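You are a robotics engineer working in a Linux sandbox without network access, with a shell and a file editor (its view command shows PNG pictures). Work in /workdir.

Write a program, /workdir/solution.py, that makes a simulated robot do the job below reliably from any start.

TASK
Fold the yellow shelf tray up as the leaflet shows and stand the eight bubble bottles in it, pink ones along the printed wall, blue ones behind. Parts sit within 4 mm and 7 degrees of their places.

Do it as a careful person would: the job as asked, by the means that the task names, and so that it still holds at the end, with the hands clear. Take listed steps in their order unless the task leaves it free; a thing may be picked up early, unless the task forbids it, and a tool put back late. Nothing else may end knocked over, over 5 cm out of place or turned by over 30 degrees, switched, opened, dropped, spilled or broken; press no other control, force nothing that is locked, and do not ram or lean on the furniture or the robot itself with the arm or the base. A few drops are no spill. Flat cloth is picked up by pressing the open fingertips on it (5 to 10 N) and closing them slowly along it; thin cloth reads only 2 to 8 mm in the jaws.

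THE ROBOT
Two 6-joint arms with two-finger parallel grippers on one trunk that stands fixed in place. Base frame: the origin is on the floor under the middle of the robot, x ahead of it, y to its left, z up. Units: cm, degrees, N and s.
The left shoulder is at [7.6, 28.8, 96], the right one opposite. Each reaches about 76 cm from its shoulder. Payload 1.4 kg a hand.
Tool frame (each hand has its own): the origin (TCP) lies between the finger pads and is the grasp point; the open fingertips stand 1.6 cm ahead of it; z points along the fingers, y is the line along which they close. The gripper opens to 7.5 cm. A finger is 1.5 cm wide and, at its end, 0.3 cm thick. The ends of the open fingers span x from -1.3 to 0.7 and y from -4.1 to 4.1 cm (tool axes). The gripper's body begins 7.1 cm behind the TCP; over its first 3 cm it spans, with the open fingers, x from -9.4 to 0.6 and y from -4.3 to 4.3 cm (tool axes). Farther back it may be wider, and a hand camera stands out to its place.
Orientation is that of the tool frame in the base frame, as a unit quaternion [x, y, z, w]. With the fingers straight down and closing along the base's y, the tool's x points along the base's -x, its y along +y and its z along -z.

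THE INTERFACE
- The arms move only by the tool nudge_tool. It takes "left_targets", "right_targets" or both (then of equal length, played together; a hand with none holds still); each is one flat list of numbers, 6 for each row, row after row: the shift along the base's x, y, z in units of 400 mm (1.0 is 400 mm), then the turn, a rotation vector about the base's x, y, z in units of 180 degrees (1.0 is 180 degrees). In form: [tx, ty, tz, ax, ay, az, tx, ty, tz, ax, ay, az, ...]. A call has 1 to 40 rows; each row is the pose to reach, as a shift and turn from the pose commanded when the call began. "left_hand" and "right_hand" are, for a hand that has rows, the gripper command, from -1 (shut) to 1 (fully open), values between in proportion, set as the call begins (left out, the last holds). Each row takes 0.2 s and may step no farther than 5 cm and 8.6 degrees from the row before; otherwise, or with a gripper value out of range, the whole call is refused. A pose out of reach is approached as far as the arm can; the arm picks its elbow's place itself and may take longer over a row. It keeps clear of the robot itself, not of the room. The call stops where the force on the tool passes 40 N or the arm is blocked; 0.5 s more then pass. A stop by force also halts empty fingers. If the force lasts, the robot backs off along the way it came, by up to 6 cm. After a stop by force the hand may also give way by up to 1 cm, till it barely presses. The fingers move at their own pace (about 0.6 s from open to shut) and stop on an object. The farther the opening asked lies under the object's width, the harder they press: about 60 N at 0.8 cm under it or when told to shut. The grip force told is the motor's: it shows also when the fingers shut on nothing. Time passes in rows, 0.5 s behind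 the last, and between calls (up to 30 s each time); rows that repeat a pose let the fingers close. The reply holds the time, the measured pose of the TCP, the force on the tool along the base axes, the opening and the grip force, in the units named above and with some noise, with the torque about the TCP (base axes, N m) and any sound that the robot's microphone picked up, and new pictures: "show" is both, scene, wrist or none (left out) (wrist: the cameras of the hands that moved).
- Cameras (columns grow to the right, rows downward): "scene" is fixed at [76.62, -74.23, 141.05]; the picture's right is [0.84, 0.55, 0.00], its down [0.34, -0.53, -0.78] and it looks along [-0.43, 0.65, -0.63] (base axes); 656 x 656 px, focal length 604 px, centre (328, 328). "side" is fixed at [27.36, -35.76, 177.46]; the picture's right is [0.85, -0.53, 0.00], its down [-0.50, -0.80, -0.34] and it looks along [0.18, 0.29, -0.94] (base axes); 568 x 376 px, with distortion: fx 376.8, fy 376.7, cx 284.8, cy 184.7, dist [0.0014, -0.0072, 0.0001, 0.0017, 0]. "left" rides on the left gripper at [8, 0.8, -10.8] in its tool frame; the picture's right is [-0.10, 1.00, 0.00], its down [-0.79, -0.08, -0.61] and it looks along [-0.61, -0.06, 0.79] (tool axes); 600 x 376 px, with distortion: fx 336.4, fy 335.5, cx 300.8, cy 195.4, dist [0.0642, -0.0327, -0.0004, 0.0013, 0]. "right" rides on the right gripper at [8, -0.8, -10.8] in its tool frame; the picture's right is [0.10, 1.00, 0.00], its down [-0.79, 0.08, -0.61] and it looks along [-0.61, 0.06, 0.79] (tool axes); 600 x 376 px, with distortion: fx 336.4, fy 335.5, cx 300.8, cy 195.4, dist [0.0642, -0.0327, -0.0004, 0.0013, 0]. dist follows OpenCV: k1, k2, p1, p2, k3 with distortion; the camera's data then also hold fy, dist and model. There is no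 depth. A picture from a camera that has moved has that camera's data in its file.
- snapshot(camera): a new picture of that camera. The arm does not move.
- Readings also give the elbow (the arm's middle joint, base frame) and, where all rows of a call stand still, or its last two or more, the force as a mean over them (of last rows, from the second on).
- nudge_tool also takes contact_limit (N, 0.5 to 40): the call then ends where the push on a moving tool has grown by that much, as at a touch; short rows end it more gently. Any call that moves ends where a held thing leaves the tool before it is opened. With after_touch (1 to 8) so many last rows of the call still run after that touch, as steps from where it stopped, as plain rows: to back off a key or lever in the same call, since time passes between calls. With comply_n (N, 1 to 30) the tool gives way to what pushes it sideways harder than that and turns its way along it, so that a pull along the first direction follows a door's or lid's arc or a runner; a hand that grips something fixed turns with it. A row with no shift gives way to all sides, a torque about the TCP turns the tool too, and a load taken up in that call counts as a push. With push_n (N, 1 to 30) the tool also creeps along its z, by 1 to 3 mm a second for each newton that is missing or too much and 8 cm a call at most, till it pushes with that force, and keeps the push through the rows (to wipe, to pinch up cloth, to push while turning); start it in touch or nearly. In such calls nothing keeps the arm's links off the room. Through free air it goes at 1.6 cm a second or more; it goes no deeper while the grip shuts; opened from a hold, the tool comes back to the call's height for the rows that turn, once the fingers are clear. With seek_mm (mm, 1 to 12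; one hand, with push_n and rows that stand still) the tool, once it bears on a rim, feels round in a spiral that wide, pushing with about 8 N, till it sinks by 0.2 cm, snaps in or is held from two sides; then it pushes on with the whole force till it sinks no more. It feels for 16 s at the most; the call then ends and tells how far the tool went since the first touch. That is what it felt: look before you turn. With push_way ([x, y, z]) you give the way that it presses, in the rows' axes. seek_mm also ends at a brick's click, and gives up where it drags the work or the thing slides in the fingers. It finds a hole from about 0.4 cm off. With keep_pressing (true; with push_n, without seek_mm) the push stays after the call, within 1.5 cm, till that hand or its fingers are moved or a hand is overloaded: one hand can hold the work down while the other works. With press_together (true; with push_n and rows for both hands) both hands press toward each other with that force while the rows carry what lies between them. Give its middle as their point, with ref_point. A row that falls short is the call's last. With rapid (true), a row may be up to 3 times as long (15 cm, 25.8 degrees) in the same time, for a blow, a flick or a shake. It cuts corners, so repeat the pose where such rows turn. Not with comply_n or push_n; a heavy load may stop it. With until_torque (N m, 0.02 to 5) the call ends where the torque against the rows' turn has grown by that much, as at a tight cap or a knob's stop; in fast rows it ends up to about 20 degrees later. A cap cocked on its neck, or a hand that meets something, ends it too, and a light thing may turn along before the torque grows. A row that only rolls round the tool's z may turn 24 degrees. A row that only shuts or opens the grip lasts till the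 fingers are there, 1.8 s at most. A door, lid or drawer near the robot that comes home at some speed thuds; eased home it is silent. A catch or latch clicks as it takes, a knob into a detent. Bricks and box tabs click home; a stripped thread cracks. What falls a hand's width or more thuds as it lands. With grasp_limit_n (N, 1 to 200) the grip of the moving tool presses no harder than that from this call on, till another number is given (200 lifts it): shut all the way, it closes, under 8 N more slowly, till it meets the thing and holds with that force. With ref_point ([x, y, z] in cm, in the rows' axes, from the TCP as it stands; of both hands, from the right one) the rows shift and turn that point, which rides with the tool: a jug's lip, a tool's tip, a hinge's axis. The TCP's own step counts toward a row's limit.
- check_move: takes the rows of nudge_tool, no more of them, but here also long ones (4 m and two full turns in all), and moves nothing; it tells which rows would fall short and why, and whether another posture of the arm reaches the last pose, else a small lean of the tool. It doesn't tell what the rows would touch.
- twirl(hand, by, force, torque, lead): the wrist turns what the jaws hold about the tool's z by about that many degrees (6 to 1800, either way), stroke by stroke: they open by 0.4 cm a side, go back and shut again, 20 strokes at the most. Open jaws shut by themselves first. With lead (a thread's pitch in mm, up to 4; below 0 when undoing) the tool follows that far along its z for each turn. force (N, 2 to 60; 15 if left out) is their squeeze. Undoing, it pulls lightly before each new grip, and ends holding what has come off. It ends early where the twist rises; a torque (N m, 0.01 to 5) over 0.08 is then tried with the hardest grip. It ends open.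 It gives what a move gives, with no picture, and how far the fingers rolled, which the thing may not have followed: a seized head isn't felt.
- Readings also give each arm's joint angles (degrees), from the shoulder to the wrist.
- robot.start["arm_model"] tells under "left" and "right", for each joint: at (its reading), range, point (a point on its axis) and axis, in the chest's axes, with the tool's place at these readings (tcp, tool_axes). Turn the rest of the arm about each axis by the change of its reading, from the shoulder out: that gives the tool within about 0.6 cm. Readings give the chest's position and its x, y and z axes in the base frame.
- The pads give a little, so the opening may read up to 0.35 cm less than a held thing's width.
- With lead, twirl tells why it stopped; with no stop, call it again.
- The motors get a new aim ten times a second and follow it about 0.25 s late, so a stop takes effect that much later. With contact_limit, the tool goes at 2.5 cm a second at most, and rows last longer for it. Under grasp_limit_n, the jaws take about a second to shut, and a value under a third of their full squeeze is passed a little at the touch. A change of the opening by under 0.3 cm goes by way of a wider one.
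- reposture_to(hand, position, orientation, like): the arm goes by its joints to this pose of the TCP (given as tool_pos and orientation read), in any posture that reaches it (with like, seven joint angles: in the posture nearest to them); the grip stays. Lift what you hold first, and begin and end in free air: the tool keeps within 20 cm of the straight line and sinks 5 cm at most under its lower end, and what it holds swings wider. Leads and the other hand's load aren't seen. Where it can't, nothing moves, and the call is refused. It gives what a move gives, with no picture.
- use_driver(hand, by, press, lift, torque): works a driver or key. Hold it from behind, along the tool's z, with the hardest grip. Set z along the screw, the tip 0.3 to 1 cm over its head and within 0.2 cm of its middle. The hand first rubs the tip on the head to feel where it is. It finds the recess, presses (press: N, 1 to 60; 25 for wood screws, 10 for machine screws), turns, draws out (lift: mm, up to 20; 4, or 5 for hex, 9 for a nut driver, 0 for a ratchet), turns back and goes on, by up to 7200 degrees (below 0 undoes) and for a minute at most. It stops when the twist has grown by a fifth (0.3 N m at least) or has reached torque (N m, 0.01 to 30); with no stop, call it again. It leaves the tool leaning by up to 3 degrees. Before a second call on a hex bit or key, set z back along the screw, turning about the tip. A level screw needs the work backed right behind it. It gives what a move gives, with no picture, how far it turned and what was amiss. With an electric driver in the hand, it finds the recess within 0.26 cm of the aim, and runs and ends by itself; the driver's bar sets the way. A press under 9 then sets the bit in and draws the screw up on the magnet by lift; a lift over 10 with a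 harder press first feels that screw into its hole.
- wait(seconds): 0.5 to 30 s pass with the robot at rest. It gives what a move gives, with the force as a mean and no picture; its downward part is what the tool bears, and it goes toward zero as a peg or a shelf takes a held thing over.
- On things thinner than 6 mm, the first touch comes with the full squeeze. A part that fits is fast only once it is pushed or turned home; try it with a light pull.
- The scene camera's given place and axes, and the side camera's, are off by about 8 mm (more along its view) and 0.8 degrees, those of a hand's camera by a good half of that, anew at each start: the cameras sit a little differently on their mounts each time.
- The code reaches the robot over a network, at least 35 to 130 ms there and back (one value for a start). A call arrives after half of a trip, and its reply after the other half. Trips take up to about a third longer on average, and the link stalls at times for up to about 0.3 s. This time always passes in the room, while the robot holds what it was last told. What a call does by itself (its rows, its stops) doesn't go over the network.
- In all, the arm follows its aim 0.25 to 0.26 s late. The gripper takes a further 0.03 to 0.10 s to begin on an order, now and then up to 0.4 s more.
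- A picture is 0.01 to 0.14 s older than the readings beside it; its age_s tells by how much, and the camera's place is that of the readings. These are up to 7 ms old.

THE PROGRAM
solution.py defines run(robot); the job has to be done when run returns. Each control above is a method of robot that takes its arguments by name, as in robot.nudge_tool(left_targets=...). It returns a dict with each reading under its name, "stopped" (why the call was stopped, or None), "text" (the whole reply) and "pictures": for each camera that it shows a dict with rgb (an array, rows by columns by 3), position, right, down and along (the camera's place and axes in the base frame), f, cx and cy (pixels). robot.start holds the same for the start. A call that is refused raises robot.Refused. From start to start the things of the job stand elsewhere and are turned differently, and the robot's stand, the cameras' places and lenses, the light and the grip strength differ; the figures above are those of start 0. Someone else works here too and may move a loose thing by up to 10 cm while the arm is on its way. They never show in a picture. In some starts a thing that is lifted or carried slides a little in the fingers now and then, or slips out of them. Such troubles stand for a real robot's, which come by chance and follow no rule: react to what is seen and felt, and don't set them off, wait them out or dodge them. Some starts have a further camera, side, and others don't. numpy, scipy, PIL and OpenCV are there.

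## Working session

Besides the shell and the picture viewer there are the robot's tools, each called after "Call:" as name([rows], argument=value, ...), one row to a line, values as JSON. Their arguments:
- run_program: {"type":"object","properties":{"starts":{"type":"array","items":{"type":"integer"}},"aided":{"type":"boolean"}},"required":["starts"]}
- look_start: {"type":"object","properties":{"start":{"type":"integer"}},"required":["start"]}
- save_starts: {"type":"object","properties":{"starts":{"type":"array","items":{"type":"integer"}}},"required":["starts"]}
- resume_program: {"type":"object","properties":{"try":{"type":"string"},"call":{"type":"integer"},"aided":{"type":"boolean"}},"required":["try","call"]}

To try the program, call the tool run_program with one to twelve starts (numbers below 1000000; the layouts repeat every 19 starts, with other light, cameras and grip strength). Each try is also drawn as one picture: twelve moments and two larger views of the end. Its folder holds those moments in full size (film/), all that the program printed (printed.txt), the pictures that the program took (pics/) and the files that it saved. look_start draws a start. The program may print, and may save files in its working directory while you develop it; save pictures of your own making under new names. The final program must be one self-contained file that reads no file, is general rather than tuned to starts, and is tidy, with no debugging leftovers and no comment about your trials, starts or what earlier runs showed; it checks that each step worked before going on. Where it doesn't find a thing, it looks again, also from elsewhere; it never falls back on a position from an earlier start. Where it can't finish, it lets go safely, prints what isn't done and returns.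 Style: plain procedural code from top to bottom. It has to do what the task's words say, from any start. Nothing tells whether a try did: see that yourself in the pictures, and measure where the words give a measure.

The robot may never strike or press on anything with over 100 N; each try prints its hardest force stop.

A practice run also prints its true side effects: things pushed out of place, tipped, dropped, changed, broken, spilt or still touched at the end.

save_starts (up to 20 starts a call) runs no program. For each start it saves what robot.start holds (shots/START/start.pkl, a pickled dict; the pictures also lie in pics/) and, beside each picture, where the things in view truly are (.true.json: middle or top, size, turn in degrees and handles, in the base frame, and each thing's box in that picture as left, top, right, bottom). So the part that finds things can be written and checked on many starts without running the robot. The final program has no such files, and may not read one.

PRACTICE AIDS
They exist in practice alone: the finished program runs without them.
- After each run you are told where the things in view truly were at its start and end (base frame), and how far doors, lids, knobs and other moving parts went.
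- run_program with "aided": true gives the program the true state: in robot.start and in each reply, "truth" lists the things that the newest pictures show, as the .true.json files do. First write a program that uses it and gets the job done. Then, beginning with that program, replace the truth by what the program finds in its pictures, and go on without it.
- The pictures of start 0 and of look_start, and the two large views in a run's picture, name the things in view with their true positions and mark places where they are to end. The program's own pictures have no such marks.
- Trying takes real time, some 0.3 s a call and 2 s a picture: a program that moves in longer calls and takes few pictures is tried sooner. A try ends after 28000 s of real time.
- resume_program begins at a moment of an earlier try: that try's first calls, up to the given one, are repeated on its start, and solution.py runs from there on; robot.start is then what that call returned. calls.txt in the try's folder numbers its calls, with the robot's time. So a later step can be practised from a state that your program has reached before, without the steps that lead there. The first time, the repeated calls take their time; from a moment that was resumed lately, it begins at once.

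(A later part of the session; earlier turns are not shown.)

```bash
cd /workdir; wc -l src/*.py dev/x_dev.py; cat mk.sh; cat src/a_arms.py src/c_moves.py
```

```text
  297 src/a_arms.py
  414 src/b_vision.py
  130 src/b_w_table.py
  108 src/c_moves.py
   85 src/d0_survey.py
  291 src/d_fold.py
  140 src/e_ends.py
  305 src/f_bottles.py
   34 src/g_run.py
   95 dev/x_dev.py
 1899 total
#!/bin/bash
# mk.sh experiment [checkpoint]
cat src/*.py dev/x_dev.py > solution.py
if [ -n "$2" ]; then python3 -c "
import base64,zlib,sys; print('STATE='+repr(base64.b64encode(zlib.compress(open('$2','rb').read())).decode()))" >> solution.py; fi
cat $1 >> solution.py
"""Fold a roll-end shelf tray and stand eight bottles in it.

Units are cm, degrees and N. The tray's frame has its origin on the table under the middle
of its floor, x toward the back wall, y toward the left end and z up.
"""
import re
from contextlib import suppress

import cv2
import numpy as np
from scipy import ndimage
from scipy.optimize import least_squares
from scipy.spatial.transform import Rotation

HANDS = ("left", "right")
SIDE = {"left": 1, "right": -1}
OTHER = {"left": "right", "right": "left"}
JOINTS = [0, 1, 3, 4, 5, 6]
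TABLE_Z = 74.0
UP = np.array([0.0, 0.0, 1.0])
DOWN = np.diag([-1.0, 1.0, -1.0])
TIP = np.array([0.6, 0.0, 1.6])
SERVO_GAIN = np.array([400.0, 420, 420, 13, 12, 10])
FLEX_SHARE = np.array([0.3, 0.3, 0.3, 0.13, 0.13, 0.13])
USUAL_OFFSETS = np.array([0, -0.5, 0.5, 0, 0, 0, 1.3, 0.8, 0.3, 0, 0.1])
OFFSET_SPREAD = np.array([0.5, 0.6, 0.6, 2.5, 2.5, 2.5, 0.3, 0.2, 1.0, 0.4, 0.2])

S = {}


class Trouble(Exception):
    """A step that could not be done."""


class Halted(Trouble):
    """A move that the robot cut short."""


# ---------------------------------------------------------------- geometry

def unit(v):
    v = np.asarray(v, float)
    return v / np.linalg.norm(v, axis=-1, keepdims=True)


def turn(axis, degrees):
    x, y, z = axis
    k = np.array([[0, -z, y], [z, 0, -x], [-y, x, 0]], float)
    a = np.radians(degrees)
    return np.eye(3) + np.sin(a) * k + (1 - np.cos(a)) * k @ k


def rot_x(degrees):
    return turn((1, 0, 0), degrees)


def rot_y(degrees):
    return turn((0, 1, 0), degrees)


def rot_z(degrees):
    return turn((0, 0, 1), degrees)


def rotvec(matrix):
    return Rotation.from_matrix(matrix).as_rotvec()


def from_rotvec(vector):
    return cv2.Rodrigues(np.asarray(vector, float))[0]


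def pose(position, rotation=np.eye(3)):
    out = np.eye(4)
    out[:3, :3] = rotation
    out[:3, 3] = position
    return out


def inverse(frame):
    return pose(-frame[:3, :3].T @ frame[:3, 3], frame[:3, :3].T)


def apply(frame, points):
    return np.asarray(points, float) @ frame[:3, :3].T + frame[:3, 3]


def blend(a, b, t):
    swing = from_rotvec(t * rotvec(b[:3, :3] @ a[:3, :3].T))
    return pose(a[:3, 3] + t * (b[:3, 3] - a[:3, 3]), swing @ a[:3, :3])


def apart(a, b):
    """Distance and angle between two poses."""
    angle = np.degrees(np.linalg.norm(rotvec(b[:3, :3] @ a[:3, :3].T)))
    return np.linalg.norm(b[:3, 3] - a[:3, 3]), angle


# ---------------------------------------------------------------- arms

def load_arms(start):
    chest = np.array(start["chest position"], float)
    for hand in HANDS:
        model = start["arm_model"][hand]
        axes = Rotation.from_matrix(np.array(model["tool_axes"]).T).as_matrix()
        S[hand] = {
            "at": np.array(model["at"])[JOINTS],
            "range": np.array(model["range"])[JOINTS],
            "points": np.array(model["point"])[JOINTS] + chest,
            "axes": unit(np.array(model["axis"])[JOINTS]),
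            "home": pose(np.array(model["tcp"]) + chest, axes),
            "offsets": USUAL_OFFSETS,
            "bias": np.zeros(6),
            "drift": np.zeros(3),
            "adrift": False,
            "holds": False,
            "command": reading(hand, start),
            "joints": np.array(start[hand + "_joint angles"])[JOINTS],
        }


def reading(hand, reply):
    axes = Rotation.from_quat(reply[hand + "_orientation"]).as_matrix()
    return pose(reply[hand + "_tool_pos"], axes)


def forward(hand, joints):
    """The tool's pose, with each joint's place and axis."""
    arm = S[hand]
    frame, points, axes = np.eye(4), [], []
    for point, axis, angle in zip(arm["points"], arm["axes"], joints - arm["at"]):
        points.append(apply(frame, point))
        axes.append(frame[:3, :3] @ axis)
        swing = turn(axis, angle)
        frame = frame @ pose(point - swing @ point, swing)
    return frame @ arm["home"], np.array(points), np.array(axes)


def true_forward(hand, joints, offsets=None):
    """The same with the arm's offsets: six zero errors, the sag of wrist and shoulder, and a shift."""
    offsets = S[hand]["offsets"] if offsets is None else offsets
    true = joints + offsets[:6]
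    true[3] += offsets[6] * np.sin(np.radians(joints[1:4].sum()))
    true[1] += offsets[7] * np.sin(np.radians(joints[1]))
    frame, points, axes = forward(hand, true)
    return pose(offsets[8:]) @ frame, points + offsets[8:], axes


def solve(hand, goal, joints=None):
    """Joint readings that put the tool at goal, and how far they miss it."""
    arm = S[hand]
    if joints is None:
        dx, dy = goal[:2, 3] - arm["points"][0, :2]
        joints = np.array([np.degrees(np.arctan2(dy, dx)) * arm["axes"][0, 2], 30, 70, 50, 90, 0])
    for _ in range(30):
        tool, points, axes = true_forward(hand, joints)
        error = np.r_[goal[:3, 3] - tool[:3, 3], 20 * rotvec(goal[:3, :3] @ tool[:3, :3].T)]
        if np.linalg.norm(error) < 0.01:
            break
        jacobian = np.vstack([np.cross(axes, tool[:3, 3] - points).T, 20 * axes.T])
        step = np.degrees(np.linalg.solve(jacobian.T @ jacobian + np.eye(6), jacobian.T @ error))
        step *= min(1.0, 25 / np.abs(step).max())
        joints = np.clip(joints + step, *arm["range"].T)
    return joints, np.linalg.norm(error)


def room(hand, goal):
    """Degrees that the tightest joint has to spare at goal; negative out of reach."""
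    joints, miss = solve(hand, goal)
    if miss > 0.05:
        return -miss
    low, high = S[hand]["range"].T
    return min((joints - low - [0, 0, 14, 0, 0, 0]).min(), (high - joints).min())


def corrected(hand, read, joints, offsets=None, bias=0.0):
    """Where the tool truly is when the motors tell the pose read."""
    true = true_forward(hand, joints - FLEX_SHARE * bias, offsets)[0]
    return true @ inverse(forward(hand, joints)[0]) @ read


def tool(hand):
    joints = np.array(S["reply"][hand + "_joint angles"])[JOINTS]
    return corrected(hand, reading(hand, S["reply"]), joints, bias=S[hand]["bias"])


def aim(hand):
    """Where the tool was last told to be."""
    return true_forward(hand, S[hand]["joints"])[0]


def joints_now(hand):
    """The joint angles, refined on the finer reading of the tool's pose."""
    joints = np.array(S["reply"][hand + "_joint angles"])[JOINTS]
    return solve(hand, tool(hand), joints)[0]


def bias_for(hand, goal, force, point=TIP):
    """The joint offsets with which the soft joints exert a force (base axes) at a point of the tool."""
    joints = solve(hand, goal, S[hand]["joints"])[0]
    frame, points, axes = true_forward(hand, joints)
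    torques = np.cross(axes, apply(frame, point) - points) @ force / 100
    return np.degrees(torques / SERVO_GAIN) / (1 - FLEX_SHARE)


def line(start, goal, step=3.0, swing=6.5):
    distance, angle = apart(start, goal)
    count = max(1, int(np.ceil(distance / step)), int(np.ceil(angle / swing)))
    return [blend(start, goal, (i + 1) / count) for i in range(count)]


def through(hand, goals, step=3.0, swing=6.5):
    path = [aim(hand)]
    for goal in goals:
        path += line(path[-1], goal, step, swing)
    return path[1:]


def targets(hand, commands):
    base = S[hand]["command"]
    rows = [np.r_[(row[:3, 3] - base[:3, 3]) / 40, rotvec(row[:3, :3] @ base[:3, :3].T) / np.pi] for row in commands]
    return np.concatenate(rows).tolist()


def allowed(hand, *goals):
    """Whether the robot would let the arm take these poses, for all that its own body is near."""
    commands = [forward(hand, solve(hand, goal)[0])[0] for goal in goals]
    return "fall short" not in S["robot"].check_move(**{hand + "_targets": targets(hand, commands)})["text"]


def call(control, **arguments):
    """Use one of the robot's controls, keep its reply and count the clicks that were heard."""
    try:
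        reply = S["reply"] = getattr(S["robot"], control)(**arguments)
    except S["robot"].Refused as refusal:
        raise Trouble(f"the robot refused a move: {refusal}") from refusal
    S["clicks"] += str(reply.get("heard", "")).count("click")
    return reply


def rows_for(hand, path, bias):
    """The command, the joints and the bias of each row along a path, while the bias fades to a new one."""
    arm = S[hand]
    rows = [(arm["command"], arm["joints"], arm["bias"])]
    steps = max(len(path), int(np.abs(bias - arm["bias"]).max() / 2) + 1)
    for step in range(1, steps + 1):
        goal = [aim(hand), *path][step * len(path) // steps]
        joints, miss = solve(hand, goal, rows[-1][1])
        if miss > 0.3:
            raise Trouble(f"the {hand} arm cannot reach {goal[:3, 3].round(1)}")
        now = arm["bias"] + (bias - arm["bias"]) * step / steps
        rows += [(command, joints, now) for command in line(rows[-1][0], forward(hand, joints + now)[0], 4.9, 8.5)]
    return rows[1:]


def play(paths, grips=None, hold=0, biases=None, **options):
    """Run the hands through their lists of poses. A stop leaves both arms' commands at their measured poses."""
    commands = {hand: rows_for(hand, path, (biases or {}).get(hand, np.zeros(6))) for hand, path in paths.items()}
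    count = max(map(len, commands.values())) + hold
    for hand, gap in (grips or {}).items():
        options[hand + "_hand"] = float(np.clip(gap / 3.75 - 1, -1, 1))
        S[hand]["adrift"] |= gap > 0 and S[hand]["bias"].any() and S["reply"][hand + "_grasp_force"] > 5
    for first in range(0, count, 40):
        rows = {hand: (rows + rows[-1:] * count)[first:min(count, first + 40)] for hand, rows in commands.items()}
        for hand in rows:
            options[hand + "_targets"] = targets(hand, [row for row, _, _ in rows[hand]])
        reply = call("nudge_tool", **options)
        short = re.search(r"out of reach.*?row (\d+)", reply["text"])
        for hand in rows:
            arm = S[hand]
            arm["command"], arm["joints"], arm["bias"] = rows[hand][int(short[1]) - 1 if short else -1]
        if reply["stopped"]:
            goals = {hand: paths.get(hand, [aim(hand)])[-1:] for hand in HANDS}
            biases = {**{hand: S[hand]["bias"] for hand in HANDS if hand not in paths}, **(biases or {})}
            for hand in HANDS:
                S[hand].update(bias=np.zeros(6), command=reading(hand, reply), adrift=True)
                S[hand]["joints"] = joints_now(hand)
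            emptied = re.search(r"(\w+) hand\): the held thing left", reply["stopped"])
            if emptied and not S[emptied[1]]["holds"]:
                return play({hand: through(hand, goals[hand], 0.5, 3) for hand in HANDS}, None, hold, biases)
        if reply["stopped"] or short:
            raise Halted(reply["stopped"] or "a pose was out of reach")


def resync(hand):
    """After a stop the robot's aim is known only roughly: in free air, give it an absolute one."""
    arm = S[hand]
    command = forward(hand, arm["joints"])[0]
    call("reposture_to", hand=hand, position=command[:3, 3].tolist(), like=np.insert(arm["joints"], 2, 0).tolist(),
         orientation=Rotation.from_matrix(command[:3, :3]).as_quat().tolist())
    arm.update(command=command, bias=np.zeros(6), adrift=False)


def go(hand, *goals, step=3.0, swing=6.5, gap=None, bias=None, **options):
    grips = None if gap is None else {hand: gap}
    biases = None if bias is None else {hand: bias}
    play({hand: through(hand, goals, step, swing)}, grips, biases=biases, **options)


# ---------------------------------------------------------------- moves in the tray's frame

def tray():
    return tray_frame(S["place"])


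def lean(heading, tilt, side=0.0, roll=0.0):
    """Fingers down, then tipped sideways and toward a heading."""
    return rot_z(heading) @ rot_y(-tilt) @ rot_x(side) @ DOWN @ rot_z(roll)


def at(place, axes, point=TIP):
    """The tool's pose that brings one of its points to a place of the tray's frame."""
    return tray() @ pose(np.array(place, float) - axes @ point, axes)


def where(hand, point=TIP):
    return apply(inverse(tray()) @ tool(hand), point)


def jaw_gap(hand):
    return S["reply"][hand + "_finger_gap"]


def jaw_force(hand):
    return S["reply"][hand + "_grasp_force"]


def wait(seconds):
    call("wait", seconds=seconds)


def push(hand, place, axes, point=TIP, force=(0, 0, 0), hold=1, step=0.4, **options):
    """Move a point of the tool to a place, leaning on it with a force."""
    goal = at(place, axes, point)
    bias = bias_for(hand, goal, tray()[:3, :3] @ np.array(force, float), point)
    go(hand, goal, bias=bias, hold=hold, step=step, **options)


def press(hand, axes, point, force, **options):
    """Lean with a force on whatever a point of the tool touches."""
    push(hand, where(hand, point), axes, point, force, **options)


def rise(hand, height, **options):
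    go(hand, pose(height * UP) @ aim(hand), **options)


def settle(hand, goal, within=0.08):
    """Aim past a pose by as much as the soft arm stops short of it."""
    for _ in range(3):
        error = goal[:3, 3] - tool(hand)[:3, 3]
        if np.linalg.norm(error) < within:
            break
        go(hand, pose(aim(hand)[:3, 3] + np.clip(error, -0.8, 0.8), goal[:3, :3]), hold=1)


def rest_pose(hand):
    return pose((27, 36 * SIDE[hand], 97), lean(0, 15))


def travel(hand, goal, level=9.0, **options):
    """Go to a pose by way of a level above the table."""
    start = aim(hand)
    if max(abs(start[1, 3]), abs(goal[1, 3])) > 27:
        level = max(level, 16.0)
    stops = [pose(max(0.0, TABLE_Z + level - end[2, 3]) * UP) @ end for end in (start, goal)]
    if S[hand]["adrift"]:
        go(hand, stops[0])
        resync(hand)
    go(hand, *stops, goal, step=4.0, swing=8.0, **options)


def stand_by(hand, sx=1):
    """Bring the hand's camera over its own end of the tray, where it sees the side sx best."""
    for back in range(12):
        goal = at((min(-3, 8 * sx) - back, 13 * SIDE[hand] - back * SIDE[hand] / 2, 14.5), lean(0, 1 + back, -12 * SIDE[hand]))
        if room(hand, goal) > 3:
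            break
    travel(hand, goal, hold=1)
    go(hand, goal, gap=7.5, hold=1)


def let_go():
    """Open the jaws and bring both hands to rest, taking turns where one is in the other's way."""
    S.pop("holder", None)
    for hand in HANDS:
        S[hand]["holds"] = False
        with suppress(Halted):
            go(hand, aim(hand), gap=jaw_gap(hand) + 2.5, hold=3)
    for hand in 4 * sorted(HANDS, key=lambda hand: -tool(hand)[2, 3]):
        if apart(aim(hand), rest_pose(hand))[0] > 0.5 or S[hand]["adrift"]:
            with suppress(Trouble):
                travel(hand, rest_pose(hand))


def persist(step, *arguments):
    """Do a step; where it goes wrong, let go and begin it anew from what is seen then."""
    for tries_left in range(5, -1, -1):
        try:
            return step(*arguments)
        except Trouble as trouble:
            print("\nRETRY", step.__name__, arguments, trouble)
            if not tries_left:
                raise
            let_go()
```

```bash
cd /workdir; cat src/f_bottles.py src/g_run.py; cat dev/x_dev.py dev/e50.py dev/e48.py
```

```text
# ---------------------------------------------------------------- bottles

CAP_HEIGHT, CAP_POINT = 10.7, np.array([-0.15, 0, 0.7])
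STANDING = np.array([0.4, 0.4, 0.1, 0, 0, 0])
DANGLING = np.array([0.1, 0.1, 0.1, 0.012, 0.012, 0])
OUTLINE_BIAS = np.array([0.04, 0.16, 0])
OVER_TABLE, OVER_WALLS, OVER_BOTTLES = 1.2, 6.3, 13.3
SLOTS = [(colour, np.array([x, y, CARD])) for colour, x in (("blue", 2.55), ("pink", -2.55)) for y in (2.4, -2.4, 7.2, -7.2)]


def hand_for(point):
    return "left" if point[1] > 0 else "right"


def on_cap(point, axes, lift=0.0):
    """The tool's pose with its jaws round the cap of a bottle that stands at a point."""
    return pose(point + (CAP_HEIGHT + lift) * UP - axes @ CAP_POINT, axes)


def over_cap(point, axes):
    return on_cap(point, axes) @ pose(-5.5 * UP)


def grip_plan(hand, source, target, heading, lift):
    """The tool's axes for taking a bottle and for setting it down that leave the joints the most room."""
    def poses(point, axes):
        return [over_cap(point, axes), on_cap(point, axes), on_cap(point, axes, lift)]

    plans = []
    for tilt in (15, 10, 20, 5, 25, 0, 30, -5, 35, -10):
        far = lean(heading, tilt)
        for share in (1, 0.5, 0):
            near = lean(share * azimuth(hand, source), tilt)
            goals = poses(source, near) + poses(target, far)
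            spare = min(room(hand, goal) for goal in goals)
            if spare > 0 and allowed(hand, *goals):
                if spare > 8:
                    return near, far
                plans.append((spare, near, far))
    if not plans:
        raise Trouble("a bottle is out of reach")
    return max(plans, key=lambda plan: plan[0])[1:]


def recount_bottles():
    """Look all over the table for the bottles that are not in their places yet."""
    let_go()
    views, placed = overview("left") + overview("right"), placed_bottles()
    dump('recount', views)
    S["bottles"], free = placed, spacing(GRID, placed) > 3.5
    for colour in CAP_COLOUR:
        missing = 4 - sum(bottle["colour"] == colour for bottle in placed)
        S["bottles"] = S["bottles"] + find_bottles(views, colour, missing, free)
    print('\nrecount', [(bottle["colour"], bottle["at"][:2]) for bottle in S["bottles"] if "slot" not in bottle])


def others(bottle):
    return [other for other in S["bottles"] if other is not bottle]


def forget(bottle):
    """Strike a bottle off the list for as long as its place is not sure."""
    S["bottles"] = others(bottle)


def grip_cap(hand, point, axes, gap):
    """Come down from over a bottle and grip its cap."""
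    goal = on_cap(point, axes)
    go(hand, goal @ pose(-3 * UP), step=1.2, gap=gap, hold=1)
    settle(hand, goal @ pose(-3 * UP), 0.2)
    go(hand, aim(hand) @ pose(3 * UP), step=1.0, hold=1)
    settle(hand, goal, 0.12)
    go(hand, aim(hand), gap=0, hold=4)
    if not 2.2 < jaw_gap(hand) < 3.4:
        raise Trouble("a cap is not in the jaws")
    S[hand]["holds"] = True


def take_bottle(hand, bottle, axes):
    """Look at a bottle from close by and grip it; gives its pose in the tool's frame."""
    travel(hand, over_cap(bottle["at"], axes), level=16, gap=7.5, hold=1, grasp_limit_n=200)
    seen = find_bottles([snap(hand)], bottle["colour"], 1, np.linalg.norm(GRID - bottle["at"], axis=-1) < 3.5)
    forget(bottle)
    if not seen:
        raise Trouble("a bottle was not where it had been seen")
    bottle["at"] = seen[0]["at"]
    grip_cap(hand, bottle["at"], axes, 5.5)
    view = snap(hand)
    dump('grip', view, bottle["colour"], pose(bottle["at"]))
    frame, agreeing = fit_bottle([view], [hand_camera(view)], bottle["colour"], pose(bottle["at"]), STANDING)
    print('gap', jaw_gap(hand), agreeing, apply(inverse(tool(hand)) @ frame, CAP_HEIGHT * UP), end='')
    return inverse(tool(hand)) @ frame


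def in_jaws(hand, colour, held):
    """Where the carried bottle sits in the tool's frame now, in case it has slid."""
    view = snap(hand)
    dump('jaws', view, colour, tool(hand) @ held)
    frame, agreeing = fit_bottle([view], [hand_camera(view)], colour, tool(hand) @ held, DANGLING, (8, 6, 4))
    slid, count = fit_bottle([view], [hand_camera(view)], colour, tool(hand) @ held, 6 * DANGLING, (35, 25, 16, 10, 6, 4))
    frame = slid if count > agreeing + 7 else frame
    change = inverse(tool(hand) @ held) @ frame
    print(' in jaws', agreeing, count, change[:3, 3], np.degrees(rotvec(change[:3, :3]))[:2], end='')
    return inverse(tool(hand)) @ frame


def standing(point, axes, held):
    """The tool's pose, with about these axes, that stands the held bottle upright at a point."""
    tip = np.cross(axes @ held[:3, 2], UP)
    axes = from_rotvec(tip) @ axes
    return pose(point - axes @ held[:3, 3], axes)


def lower(hand, point, axes, held, heights):
    """Let a bottle down in steps, making up at each for what the soft arm missed; false if it meets something."""
    offset = np.zeros(3)
    for height in heights:
        goal = standing(point + height * UP, axes, held)
        go(hand, pose(offset) @ goal, step=1.0, hold=1)
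        miss = point + height * UP - apply(tool(hand), held[:3, 3])
        offset = offset + np.clip(miss, -0.4, 0.4) * [0.8, 0.8, 0.5]
        if miss[2] < -0.6:
            return False
    return True


def set_down(hand, point, axes, held):
    lower(hand, point, axes, held, (1.1, 0.9, 0.7, 0.5, 0.3, 0.15, 0.0))
    print(' down', apply(tool(hand), held[:3, 3]) - point, end='')
    S[hand]["holds"] = False
    go(hand, aim(hand), gap=4.2, hold=3)
    go(hand, aim(hand) @ pose(-5.5 * UP), step=1.5)


def spacing(points, bottles):
    """The distance from points to the nearest of some bottles."""
    places = [bottle["at"][:2] for bottle in bottles] + [(0, 0)]
    return np.linalg.norm(points[..., None, :2] - places, axis=-1).min(-1)


def reach(hand, points):
    return np.linalg.norm(points[..., :2] - S[hand]["points"][0, :2], axis=-1)


def route(hand, bottle, goal):
    """A corner and a height for carrying a bottle: just over the table, wherever there is a free way."""
    def margins(points):
        walls = outside_box(points, S["place"], 5.8, 10.7) - 3 if S["angles"]["wall", 1] > 45 else 1 + 0 * points[..., 0]
        return np.array([spacing(points, others(bottle)) - 5.5, walls, clearance(points) - 0.8, 54 - reach(hand, points),
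                         reach(hand, points) - 26])

    start, corners = bottle["at"], GRID[::4, ::4].reshape(-1, 3)
    ways = np.concatenate([np.linspace(end + 0 * corners, corners, 30) for end in (start, goal)])
    needed = np.minimum(margins(np.array([start, goal])).min(1), 0) - 0.1
    free = (margins(ways).min(1) > needed[:, None]).all(0)
    costs = sum(np.linalg.norm(corners - end, axis=1) for end in (start, goal)) - 8 * np.minimum(clearance(ways).min(0), 4)
    if not free.any():
        return (start + goal) / 2, OVER_BOTTLES
    return corners[free][costs[free].argmin()], OVER_TABLE


def bring(hand, bottle, goal, heading):
    """Take a bottle and carry it to just over a point; gives the tool's axes there and the bottle's pose in the tool."""
    corner, lift = route(hand, bottle, goal)
    near, far = grip_plan(hand, bottle["at"], goal, heading, max(lift, OVER_WALLS))
    print('\nbring', bottle['colour'], bottle["at"][:2], corner[:2], goal[:2], lift, round(np.degrees(np.arccos(-near[2, 2]))), end=' ')
    held = take_bottle(hand, bottle, near)
    share = np.linalg.norm(corner - bottle["at"]) / (np.linalg.norm(corner - bottle["at"]) + np.linalg.norm(corner - goal))
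    swing = rot_z(share * np.degrees(rotvec(far @ near.T)[2]))
    rise(hand, lift, step=1.5)
    go(hand, standing(corner + lift * UP, swing @ near, held), standing(goal + lift * UP, far, held),
       standing(goal + OVER_TABLE * UP, far, held), step=2.0, swing=5, hold=1)
    return far, in_jaws(hand, bottle["colour"], held)


def crowding(points):
    """How far points lie inside the room that the folding needs."""
    way = [outside_box(points, place, 16, 27) for place in np.linspace(S["place"], S["bending place"], 4)]
    return -np.min([*way, outside_box(points, S["work"], 17, 33)], 0)


def move_aside(bottle):
    """Stand a bottle on the nearest free spot outside that room."""
    hand = hand_for(bottle["at"])
    margin = np.min([S["clearance"] - 6, spacing(GRID, others(bottle)) - 7.5, -crowding(GRID) - 2, reach(hand, GRID) - 24,
                     53 - reach(hand, GRID), GRID[..., 1] * SIDE[hand]], 0)
    spot = GRID.reshape(-1, 3)[(np.minimum(margin, 0) - 0.01 * np.linalg.norm(GRID - bottle["at"], axis=-1)).argmax()]
    set_down(hand, spot, *bring(hand, bottle, spot, azimuth(hand, spot)))
    S["bottles"].append(dict(bottle, at=spot))


def clear_room():
    """Move the bottles that stand where the hands will work, the outer ones first."""
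    if len(S["bottles"]) < len(SLOTS):
        recount_bottles()
    for bottle in sorted(S["bottles"], key=lambda bottle: -abs(bottle["at"][1])):
        if crowding(bottle["at"]) > 0:
            move_aside(bottle)
    for hand in HANDS:
        travel(hand, rest_pose(hand))


def placed_bottles(sy=0):
    """The bottles in the tray, or in the half of it at the end sy."""
    return [bottle for bottle in S["bottles"] if "slot" in bottle and bottle["slot"][1] * sy >= 0]


def mask_caps(view, camera):
    """Mark the caps of the bottles in the tray, so that yellow ones are not taken for card."""
    ring = np.array([rot_z(angle) @ (CAP_RADIUS + 0.5, 0, z) for angle in range(0, 360, 30) for z in (9.2, 12.1)])
    for bottle in placed_bottles():
        pixels = project(view, apply(inverse(camera) @ tray(), ring + bottle["slot"] + bottle["error"]))
        cv2.fillConvexPoly(view["bottle"], cv2.convexHull(pixels.astype(np.int32)), 1)


def view_slots(hand):
    """Look into the tray from its end and its front, and find the tray and the bottles in the hand's half anew."""
    sy, views = SIDE[hand], []
    if apart(aim(OTHER[hand]), rest_pose(OTHER[hand]))[0] > 1:
        travel(OTHER[hand], rest_pose(OTHER[hand]))
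    for goal in at((0, 11.5 * sy, 17.5), lean(-90 * sy, 0)), at((-5.5, 6 * sy, 20), lean(0, 3, -5 * sy)):
        travel(hand, goal, level=16, gap=7.5, hold=1)
        views.append(snap(hand))
    dump('slots', views)
    for reaches in (24, 14, 8), (14, 8, 4, 3):
        S["angles"] = {name: 87.7 if name[0] in ("wall", "top") else 89.7 for name in FOLDS}
        cameras, share = fit_tray(views, [hand_camera(view) for view in views], reaches)
        for view, camera in zip(views, cameras):
            mask_caps(view, camera)
    print('\n slots', round(share, 2), S["place"], end=' ')
    if share < 0.3:
        find_tray()
        raise Trouble("the tray has moved")
    S["place"] = S["place"] + rot_z(S["place"][2]) @ (OUTLINE_BIAS * [1, sy, 0])
    for bottle in placed_bottles():
        bottle["at"] = apply(tray(), bottle["slot"] + bottle["error"])
    for bottle in placed_bottles(sy):
        frame, agreeing = fit_bottle(views, cameras, bottle["colour"], pose(bottle["at"]), STANDING)
        bottle["at"] = frame[:3, 3]
        bottle["error"] = (apply(inverse(tray()), bottle["at"]) - bottle["slot"]) * [1, 1, 0]
        print(agreeing, bottle["error"][:2], terror(bottle["slot"]), end='; ')
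        if agreeing < 22:
            forget(bottle)
    return views


def fill_slot(colour, slot):
    """Bring the nearest bottle of a colour to its place in the tray."""
    if len(S["bottles"]) < len(SLOTS):
        recount_bottles()
    loose = [bottle for bottle in S["bottles"] if bottle["colour"] == colour and "slot" not in bottle]
    if not loose:
        raise Trouble(f"a {colour} bottle is missing")
    target = apply(tray(), slot)
    bottle = min(loose, key=lambda bottle: np.linalg.norm(bottle["at"] - target) + 99 * (bottle["at"][1] * slot[1] < 0))
    if outside_box(bottle["at"], S["place"], WALL_HINGE, END_HINGE) < 0:
        bottle.update(slot=slot, error=(apply(inverse(tray()), bottle["at"]) - slot) * [1, 1, 0])
        view_slots(hand_for(slot))
        return
    hand = hand_for(bottle["at"])
    view_slots(hand)
    sy, target = np.sign(slot[1]), apply(tray(), slot - S[hand]["drift"])
    gate = apply(tray(), (slot[0] - 0.5, 14.3 * SIDE[hand], 0))
    axes, held = bring(hand, bottle, gate, S["place"][2])
    inside = target + tray()[:3, 1] * sy * (0.5 if abs(slot[1]) < 5 else -0.1)
    lift = OVER_WALLS if spacing(np.linspace(gate, inside, 12), S["bottles"]).min() > 4.4 else OVER_BOTTLES
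    go(hand, *[standing(point + lift * UP, axes, held) for point in (gate, inside - 0.3 * tray()[:3, 0])], step=2.0)
    if not lower(hand, inside, axes, held, (lift - 0.4, 5.6, 3.5, 1.5)):
        go(hand, *[standing(point + lift * UP, axes, held) for point in (inside, gate)], step=1.5)
        set_down(hand, gate, axes, held)
        raise Trouble("a bottle did not go into the tray")
    set_down(hand, target, axes, held)
    bottle.update(slot=slot, error=np.zeros(3), at=target)
    S["bottles"].append(bottle)
    view_slots(hand_for(slot))
    S[hand]["drift"] = np.clip(S[hand]["drift"] + 0.6 * bottle["error"], -0.4, 0.4)


def nudge_bottle(hand, bottle):
    """Grip a bottle that stands beside its place in the tray, and set it down again."""
    axes = lean(S["place"][2], 12)
    travel(hand, over_cap(bottle["at"], axes), level=15, gap=4.5, hold=1)
    grip_cap(hand, bottle["at"], axes, 4.5)
    held = inverse(tool(hand)) @ pose(bottle["at"])
    held[1, 3] -= apply(held, CAP_HEIGHT * UP)[1]
    print('\n nudge', bottle['slot'][:2], end='')
    rise(hand, 1.0)
    set_down(hand, apply(tray(), bottle["slot"]), axes, held)
    bottle["error"] = np.zeros(3)


def empty_slots():
    return [(colour, slot) for colour, slot in SLOTS if all(bottle["slot"] is not slot for bottle in placed_bottles())]


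def align_bottles(hand, within):
    """Put right the bottles in the hand's half of the tray that stand farthest off their places."""
    for _ in range(4):
        worst = max(placed_bottles(SIDE[hand]), key=lambda bottle: np.linalg.norm(bottle["error"]), default=None)
        if worst is None or np.linalg.norm(worst["error"]) < within:
            return
        nudge_bottle(hand, worst)
        view_slots(hand)


# ---------------------------------------------------------------- the job

def begin_walls():
    """Make room, and raise the first long wall."""
    if "first wall" in S:
        inspect(S["wall hand"], span(("wall", S["first wall"]), 0, 110), S["first wall"])
    if "first wall" not in S or S["angles"]["wall", S["first wall"]] < 15:
        S["wall hand"], S["first wall"] = plan_walls()
    clear_room()
    raise_wall(S["wall hand"], S["first wall"])


def raise_walls():
    persist(begin_walls)
    persist(raise_wall, S["wall hand"], -S["first wall"])


def fold_ears():
    for hand in HANDS:
        for sx in (1, -1):
            persist(fold_ear, hand, sx)


def fold_ends():
    for hand in HANDS:
        persist(close_end, hand)


def fill_tray():
    for colour, slot in SLOTS:
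        persist(fill_slot, colour, slot)
        persist(align_bottles, hand_for(slot), 0.2)

import pickle, base64, zlib
np.set_printoptions(suppress=True,precision=2,linewidth=200)
class Counting:
    def __init__(s,r,n=0): s.r=r; s.n=n; s.start=r.start; s.Refused=r.Refused
    def __getattr__(s,k):
        f=getattr(s.r,k)
        def g(*a,**kw):
            s.n+=1; out=f(*a,**kw)
            if out.get('stopped') and not ('left the tool' in out['stopped']): print('\n  STOP call',s.n,out['stopped'])
            elif out.get('stopped'): print('\n  left-tool call',s.n,out['stopped'][:60],out['left_force'],out['right_force'])
            if 'out of reach' in out['text']: print('\n  SHORT call',s.n,[l for l in out['text'].split('\n') if 'out of reach' in l])
            if 'heard' in out['text']: print('\n  SOUND call',s.n,[l for l in out['text'].split('\n') if 'heard' in l])
            return out
        return g
def checkpoint(name):
    d={k:v for k,v in S.items() if k not in('robot','reply')}; d['n']=S['robot'].n
    pickle.dump(d,open(f'ck_{name}.pkl','wb')); print('\ncheckpoint',name,'call',d['n'])
def restore(robot):
    S.update(pickle.loads(zlib.decompress(base64.b64decode(STATE)))); S['robot']=Counting(robot,S['n']); S['reply']=robot.start
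    for h in HANDS: S[h]['offsets']=np.r_[S[h]['offsets'],0,0,0,0][:11]; S[h].setdefault('drift',np.zeros(3)); S[h].setdefault('adrift',False); S[h].setdefault('holds',False); S.setdefault('rolled',{1:False,-1:False})
def truth(r=None):
    r=r or S['reply']; o={}
    for t in r.get('truth',[]):
        if 'yellow' in t['name']:
            n=''.join(w[0] for w in t['name'].split()[3:])
            o[n or 'T']=t['now'] if n else (t['centre'],t['yaw'],t['tilt'])
    return o
KEYS={'fw':('wall',-1),'bw':('wall',1),'lfe':('ear',-1,1),'rfe':('ear',-1,-1),'lbe':('ear',1,1),'rbe':('ear',1,-1),'low':('outer',1),'row':('outer',-1),'lwt':('top',1),'rwt':('top',-1),'liw':('inner',1),'riw':('inner',-1)}
LAST={}
def Ft(h): return np.array(S['reply'][h+'_force'])@tray()[:3,:3]
def note(tag,h,end=False,tip=None):
    t=truth(); ch=' '.join(f'{k}={v}' for k,v in t.items() if (LAST.get(k)!=v if k=='T' else abs(v-LAST.get(k,0))>.9)); LAST.update({k:v for k,v in t.items() if f'{k}=' in ch})
    print(f' [{tag} {ch} g{jaw_gap(h)}/{jaw_force(h):.0f} F'+','.join(f'{v:.0f}' for v in Ft(h))+(' H'+','.join(f'{v:.0f}' for v in Ft(OTHER[h])) if np.abs(S[OTHER[h]]['bias']).max()>0 else '')+(f' {where(h,tip)}' if tip is not None else '')+']',end='\n' if end else '')
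def scene(h='left',show='scene'):
    call('nudge_tool',**{h+'_targets':[0.]*6},show=show)
OFF=np.array([.13,.96,1.1])
def tlook():
    scene(); t=truth()
    if 'T' in t: S['place']=np.array([*t['T'][0][:2],t['T'][1]+90])+OFF
    for k,v in t.items():
        if k!='T': S['angles'][KEYS[k]]=v
_track=track; NAME={v:k for k,v in KEYS.items()}
def track(views,spans=None):
    import copy
    if 'robot' not in S: return _track(views,spans)
    st=copy.deepcopy({k:v for k,v in S.items() if k not in('robot','reply')}); sup=_track(views,spans); t=truth()
    pickle.dump(([{k:v for k,v in w.items() if k not in('light','yellow','card','covered','blue','pink','red','bottle','shades')} for w in views],st,spans,{**LAST,**t}),open(f"v_{S['robot'].n}.pkl",'wb'))
    print(f"\n look{S['robot'].n} {sup:.2f}",S['place'],('d',S['place']-[*t['T'][0][:2],t['T'][1]+90]) [1] if 'T' in t else '',' '.join(f"{NAME[k]}={v:.0f}/{t.get(NAME[k],'')}" for k,v in S['angles'].items() if k in (spans or [{}])[0] or abs(v-t.get(NAME[k],v))>4))
    return sup
def guard(f):
    def run(robot):
        try: f(robot)
        except Trouble as e: print('TROUBLE',e)
    return run
def keep(name,views):
    views=[{k:v for k,v in w.items() if k not in('light','yellow','card','covered','blue','pink','red','bottle','shades')} for w in views]
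    pickle.dump((views,{k:v for k,v in S.items() if k not in('robot','reply')},truth()),open(f'v_{name}.pkl','wb'))
def adrift(h):
    S[h].update(bias=np.zeros(6),command=reading(h,S['reply']),adrift=True); S[h]['joints']=joints_now(h)
def full(h,tag):
    o={}; e='r' if h=='right' else 'l'
    scene(h,'wrist'); o.update(truth())
    if e+'iw' not in o: scene(OTHER[h],'wrist'); o.update(truth())
    print(' |',tag,[o.get(k) for k in(e+'ow',e+'wt',e+'iw')],jaw_gap(h),round(jaw_force(h)),Ft(h).round(0),where(h)[1:],end='')
    return o.get(e+'wt',0)
def btruth(tag,p,frame=None):
    c=[t for t in S['reply'].get('truth',[]) if 'bottle' in t['name']]
    if not c: return
    t=min(c,key=lambda t:np.linalg.norm(np.array(t['centre'][:2])-p[:2]))
    mid=p+5.9*UP if frame is None else apply(frame,5.9*UP)
    print(f' <{tag}',mid-t['centre'],t['tilt'],end='> ')
def check(h,*goals):
    base=S[h]['command']; rows=[]; j=S[h]['joints']
    for g in goals:
        j,miss=solve(h,g); row=forward(h,j)[0]
        rows+=[float(v) for v in np.r_[(row[:3,3]-base[:3,3])/40,rotvec(row[:3,:3]@base[:3,:3].T)/np.pi]]
    return S['robot'].r.check_move(**{h+'_targets':rows})
def terror(slot):
    T=[t for t in S['reply'].get('truth',[]) if t['name']=='yellow shelf tray']; B=[t for t in S['reply'].get('truth',[]) if 'bottle' in t['name']]
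    if not T or not B: return ''
    e=apply(inverse(tray_frame([*T[0]['centre'][:2],T[0]['yaw']+90])),np.array([b['centre'] for b in B]))[:,:2]-slot[:2]
    return e[np.linalg.norm(e,axis=1).argmin()]
def begin(robot):
    S.update(robot=Counting(robot),reply=robot.start,clicks=0,rolled={1:False,-1:False},angles=dict.fromkeys(FOLDS,0.)); load_arms(robot.start)
def stages(names):
    for n in names.split():
        if n=='survey': persist(survey)
        else: globals()[n]()
        checkpoint(n); print('clock',S['reply']['clock'])
def dump(tag,view,*more):
    import copy
    if 'robot' not in S: return
    st=copy.deepcopy({k:v for k,v in S.items() if k not in('robot','reply')})
    pickle.dump(([{k:v for k,v in w.items() if k not in('light','yellow','card','covered','blue','pink','red','bottle','shades')} for w in (view if isinstance(view,list) else [view])],st,more,S['reply'].get('truth')),open(f"{tag}_{S['robot'].n}.pkl",'wb'))
import builtins
LOG=[]
def print(*a,end='\n',sep=' '):
    t=sep.join(str(x) for x in a)+end; LOG.append(t)
    if any(w in t for w in ('RETRY','STOP','SHORT','TROUBLE','checkpoint','thud')): builtins.print(t.strip().replace('the force on the tool passed its limit','F').split('(the readings')[0][:170])
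def run(robot):
    try:
        begin(robot); stages('survey raise_walls fold_ears fold_ends fill_tray')
        for h in HANDS: travel(h,rest_pose(h))
    except Trouble as e: print('TROUBLE',e)
    finally: open('log.txt','w').write(''.join(LOG))
@guard
def run(robot):
    restore(robot)
    stages('fill_tray')
```

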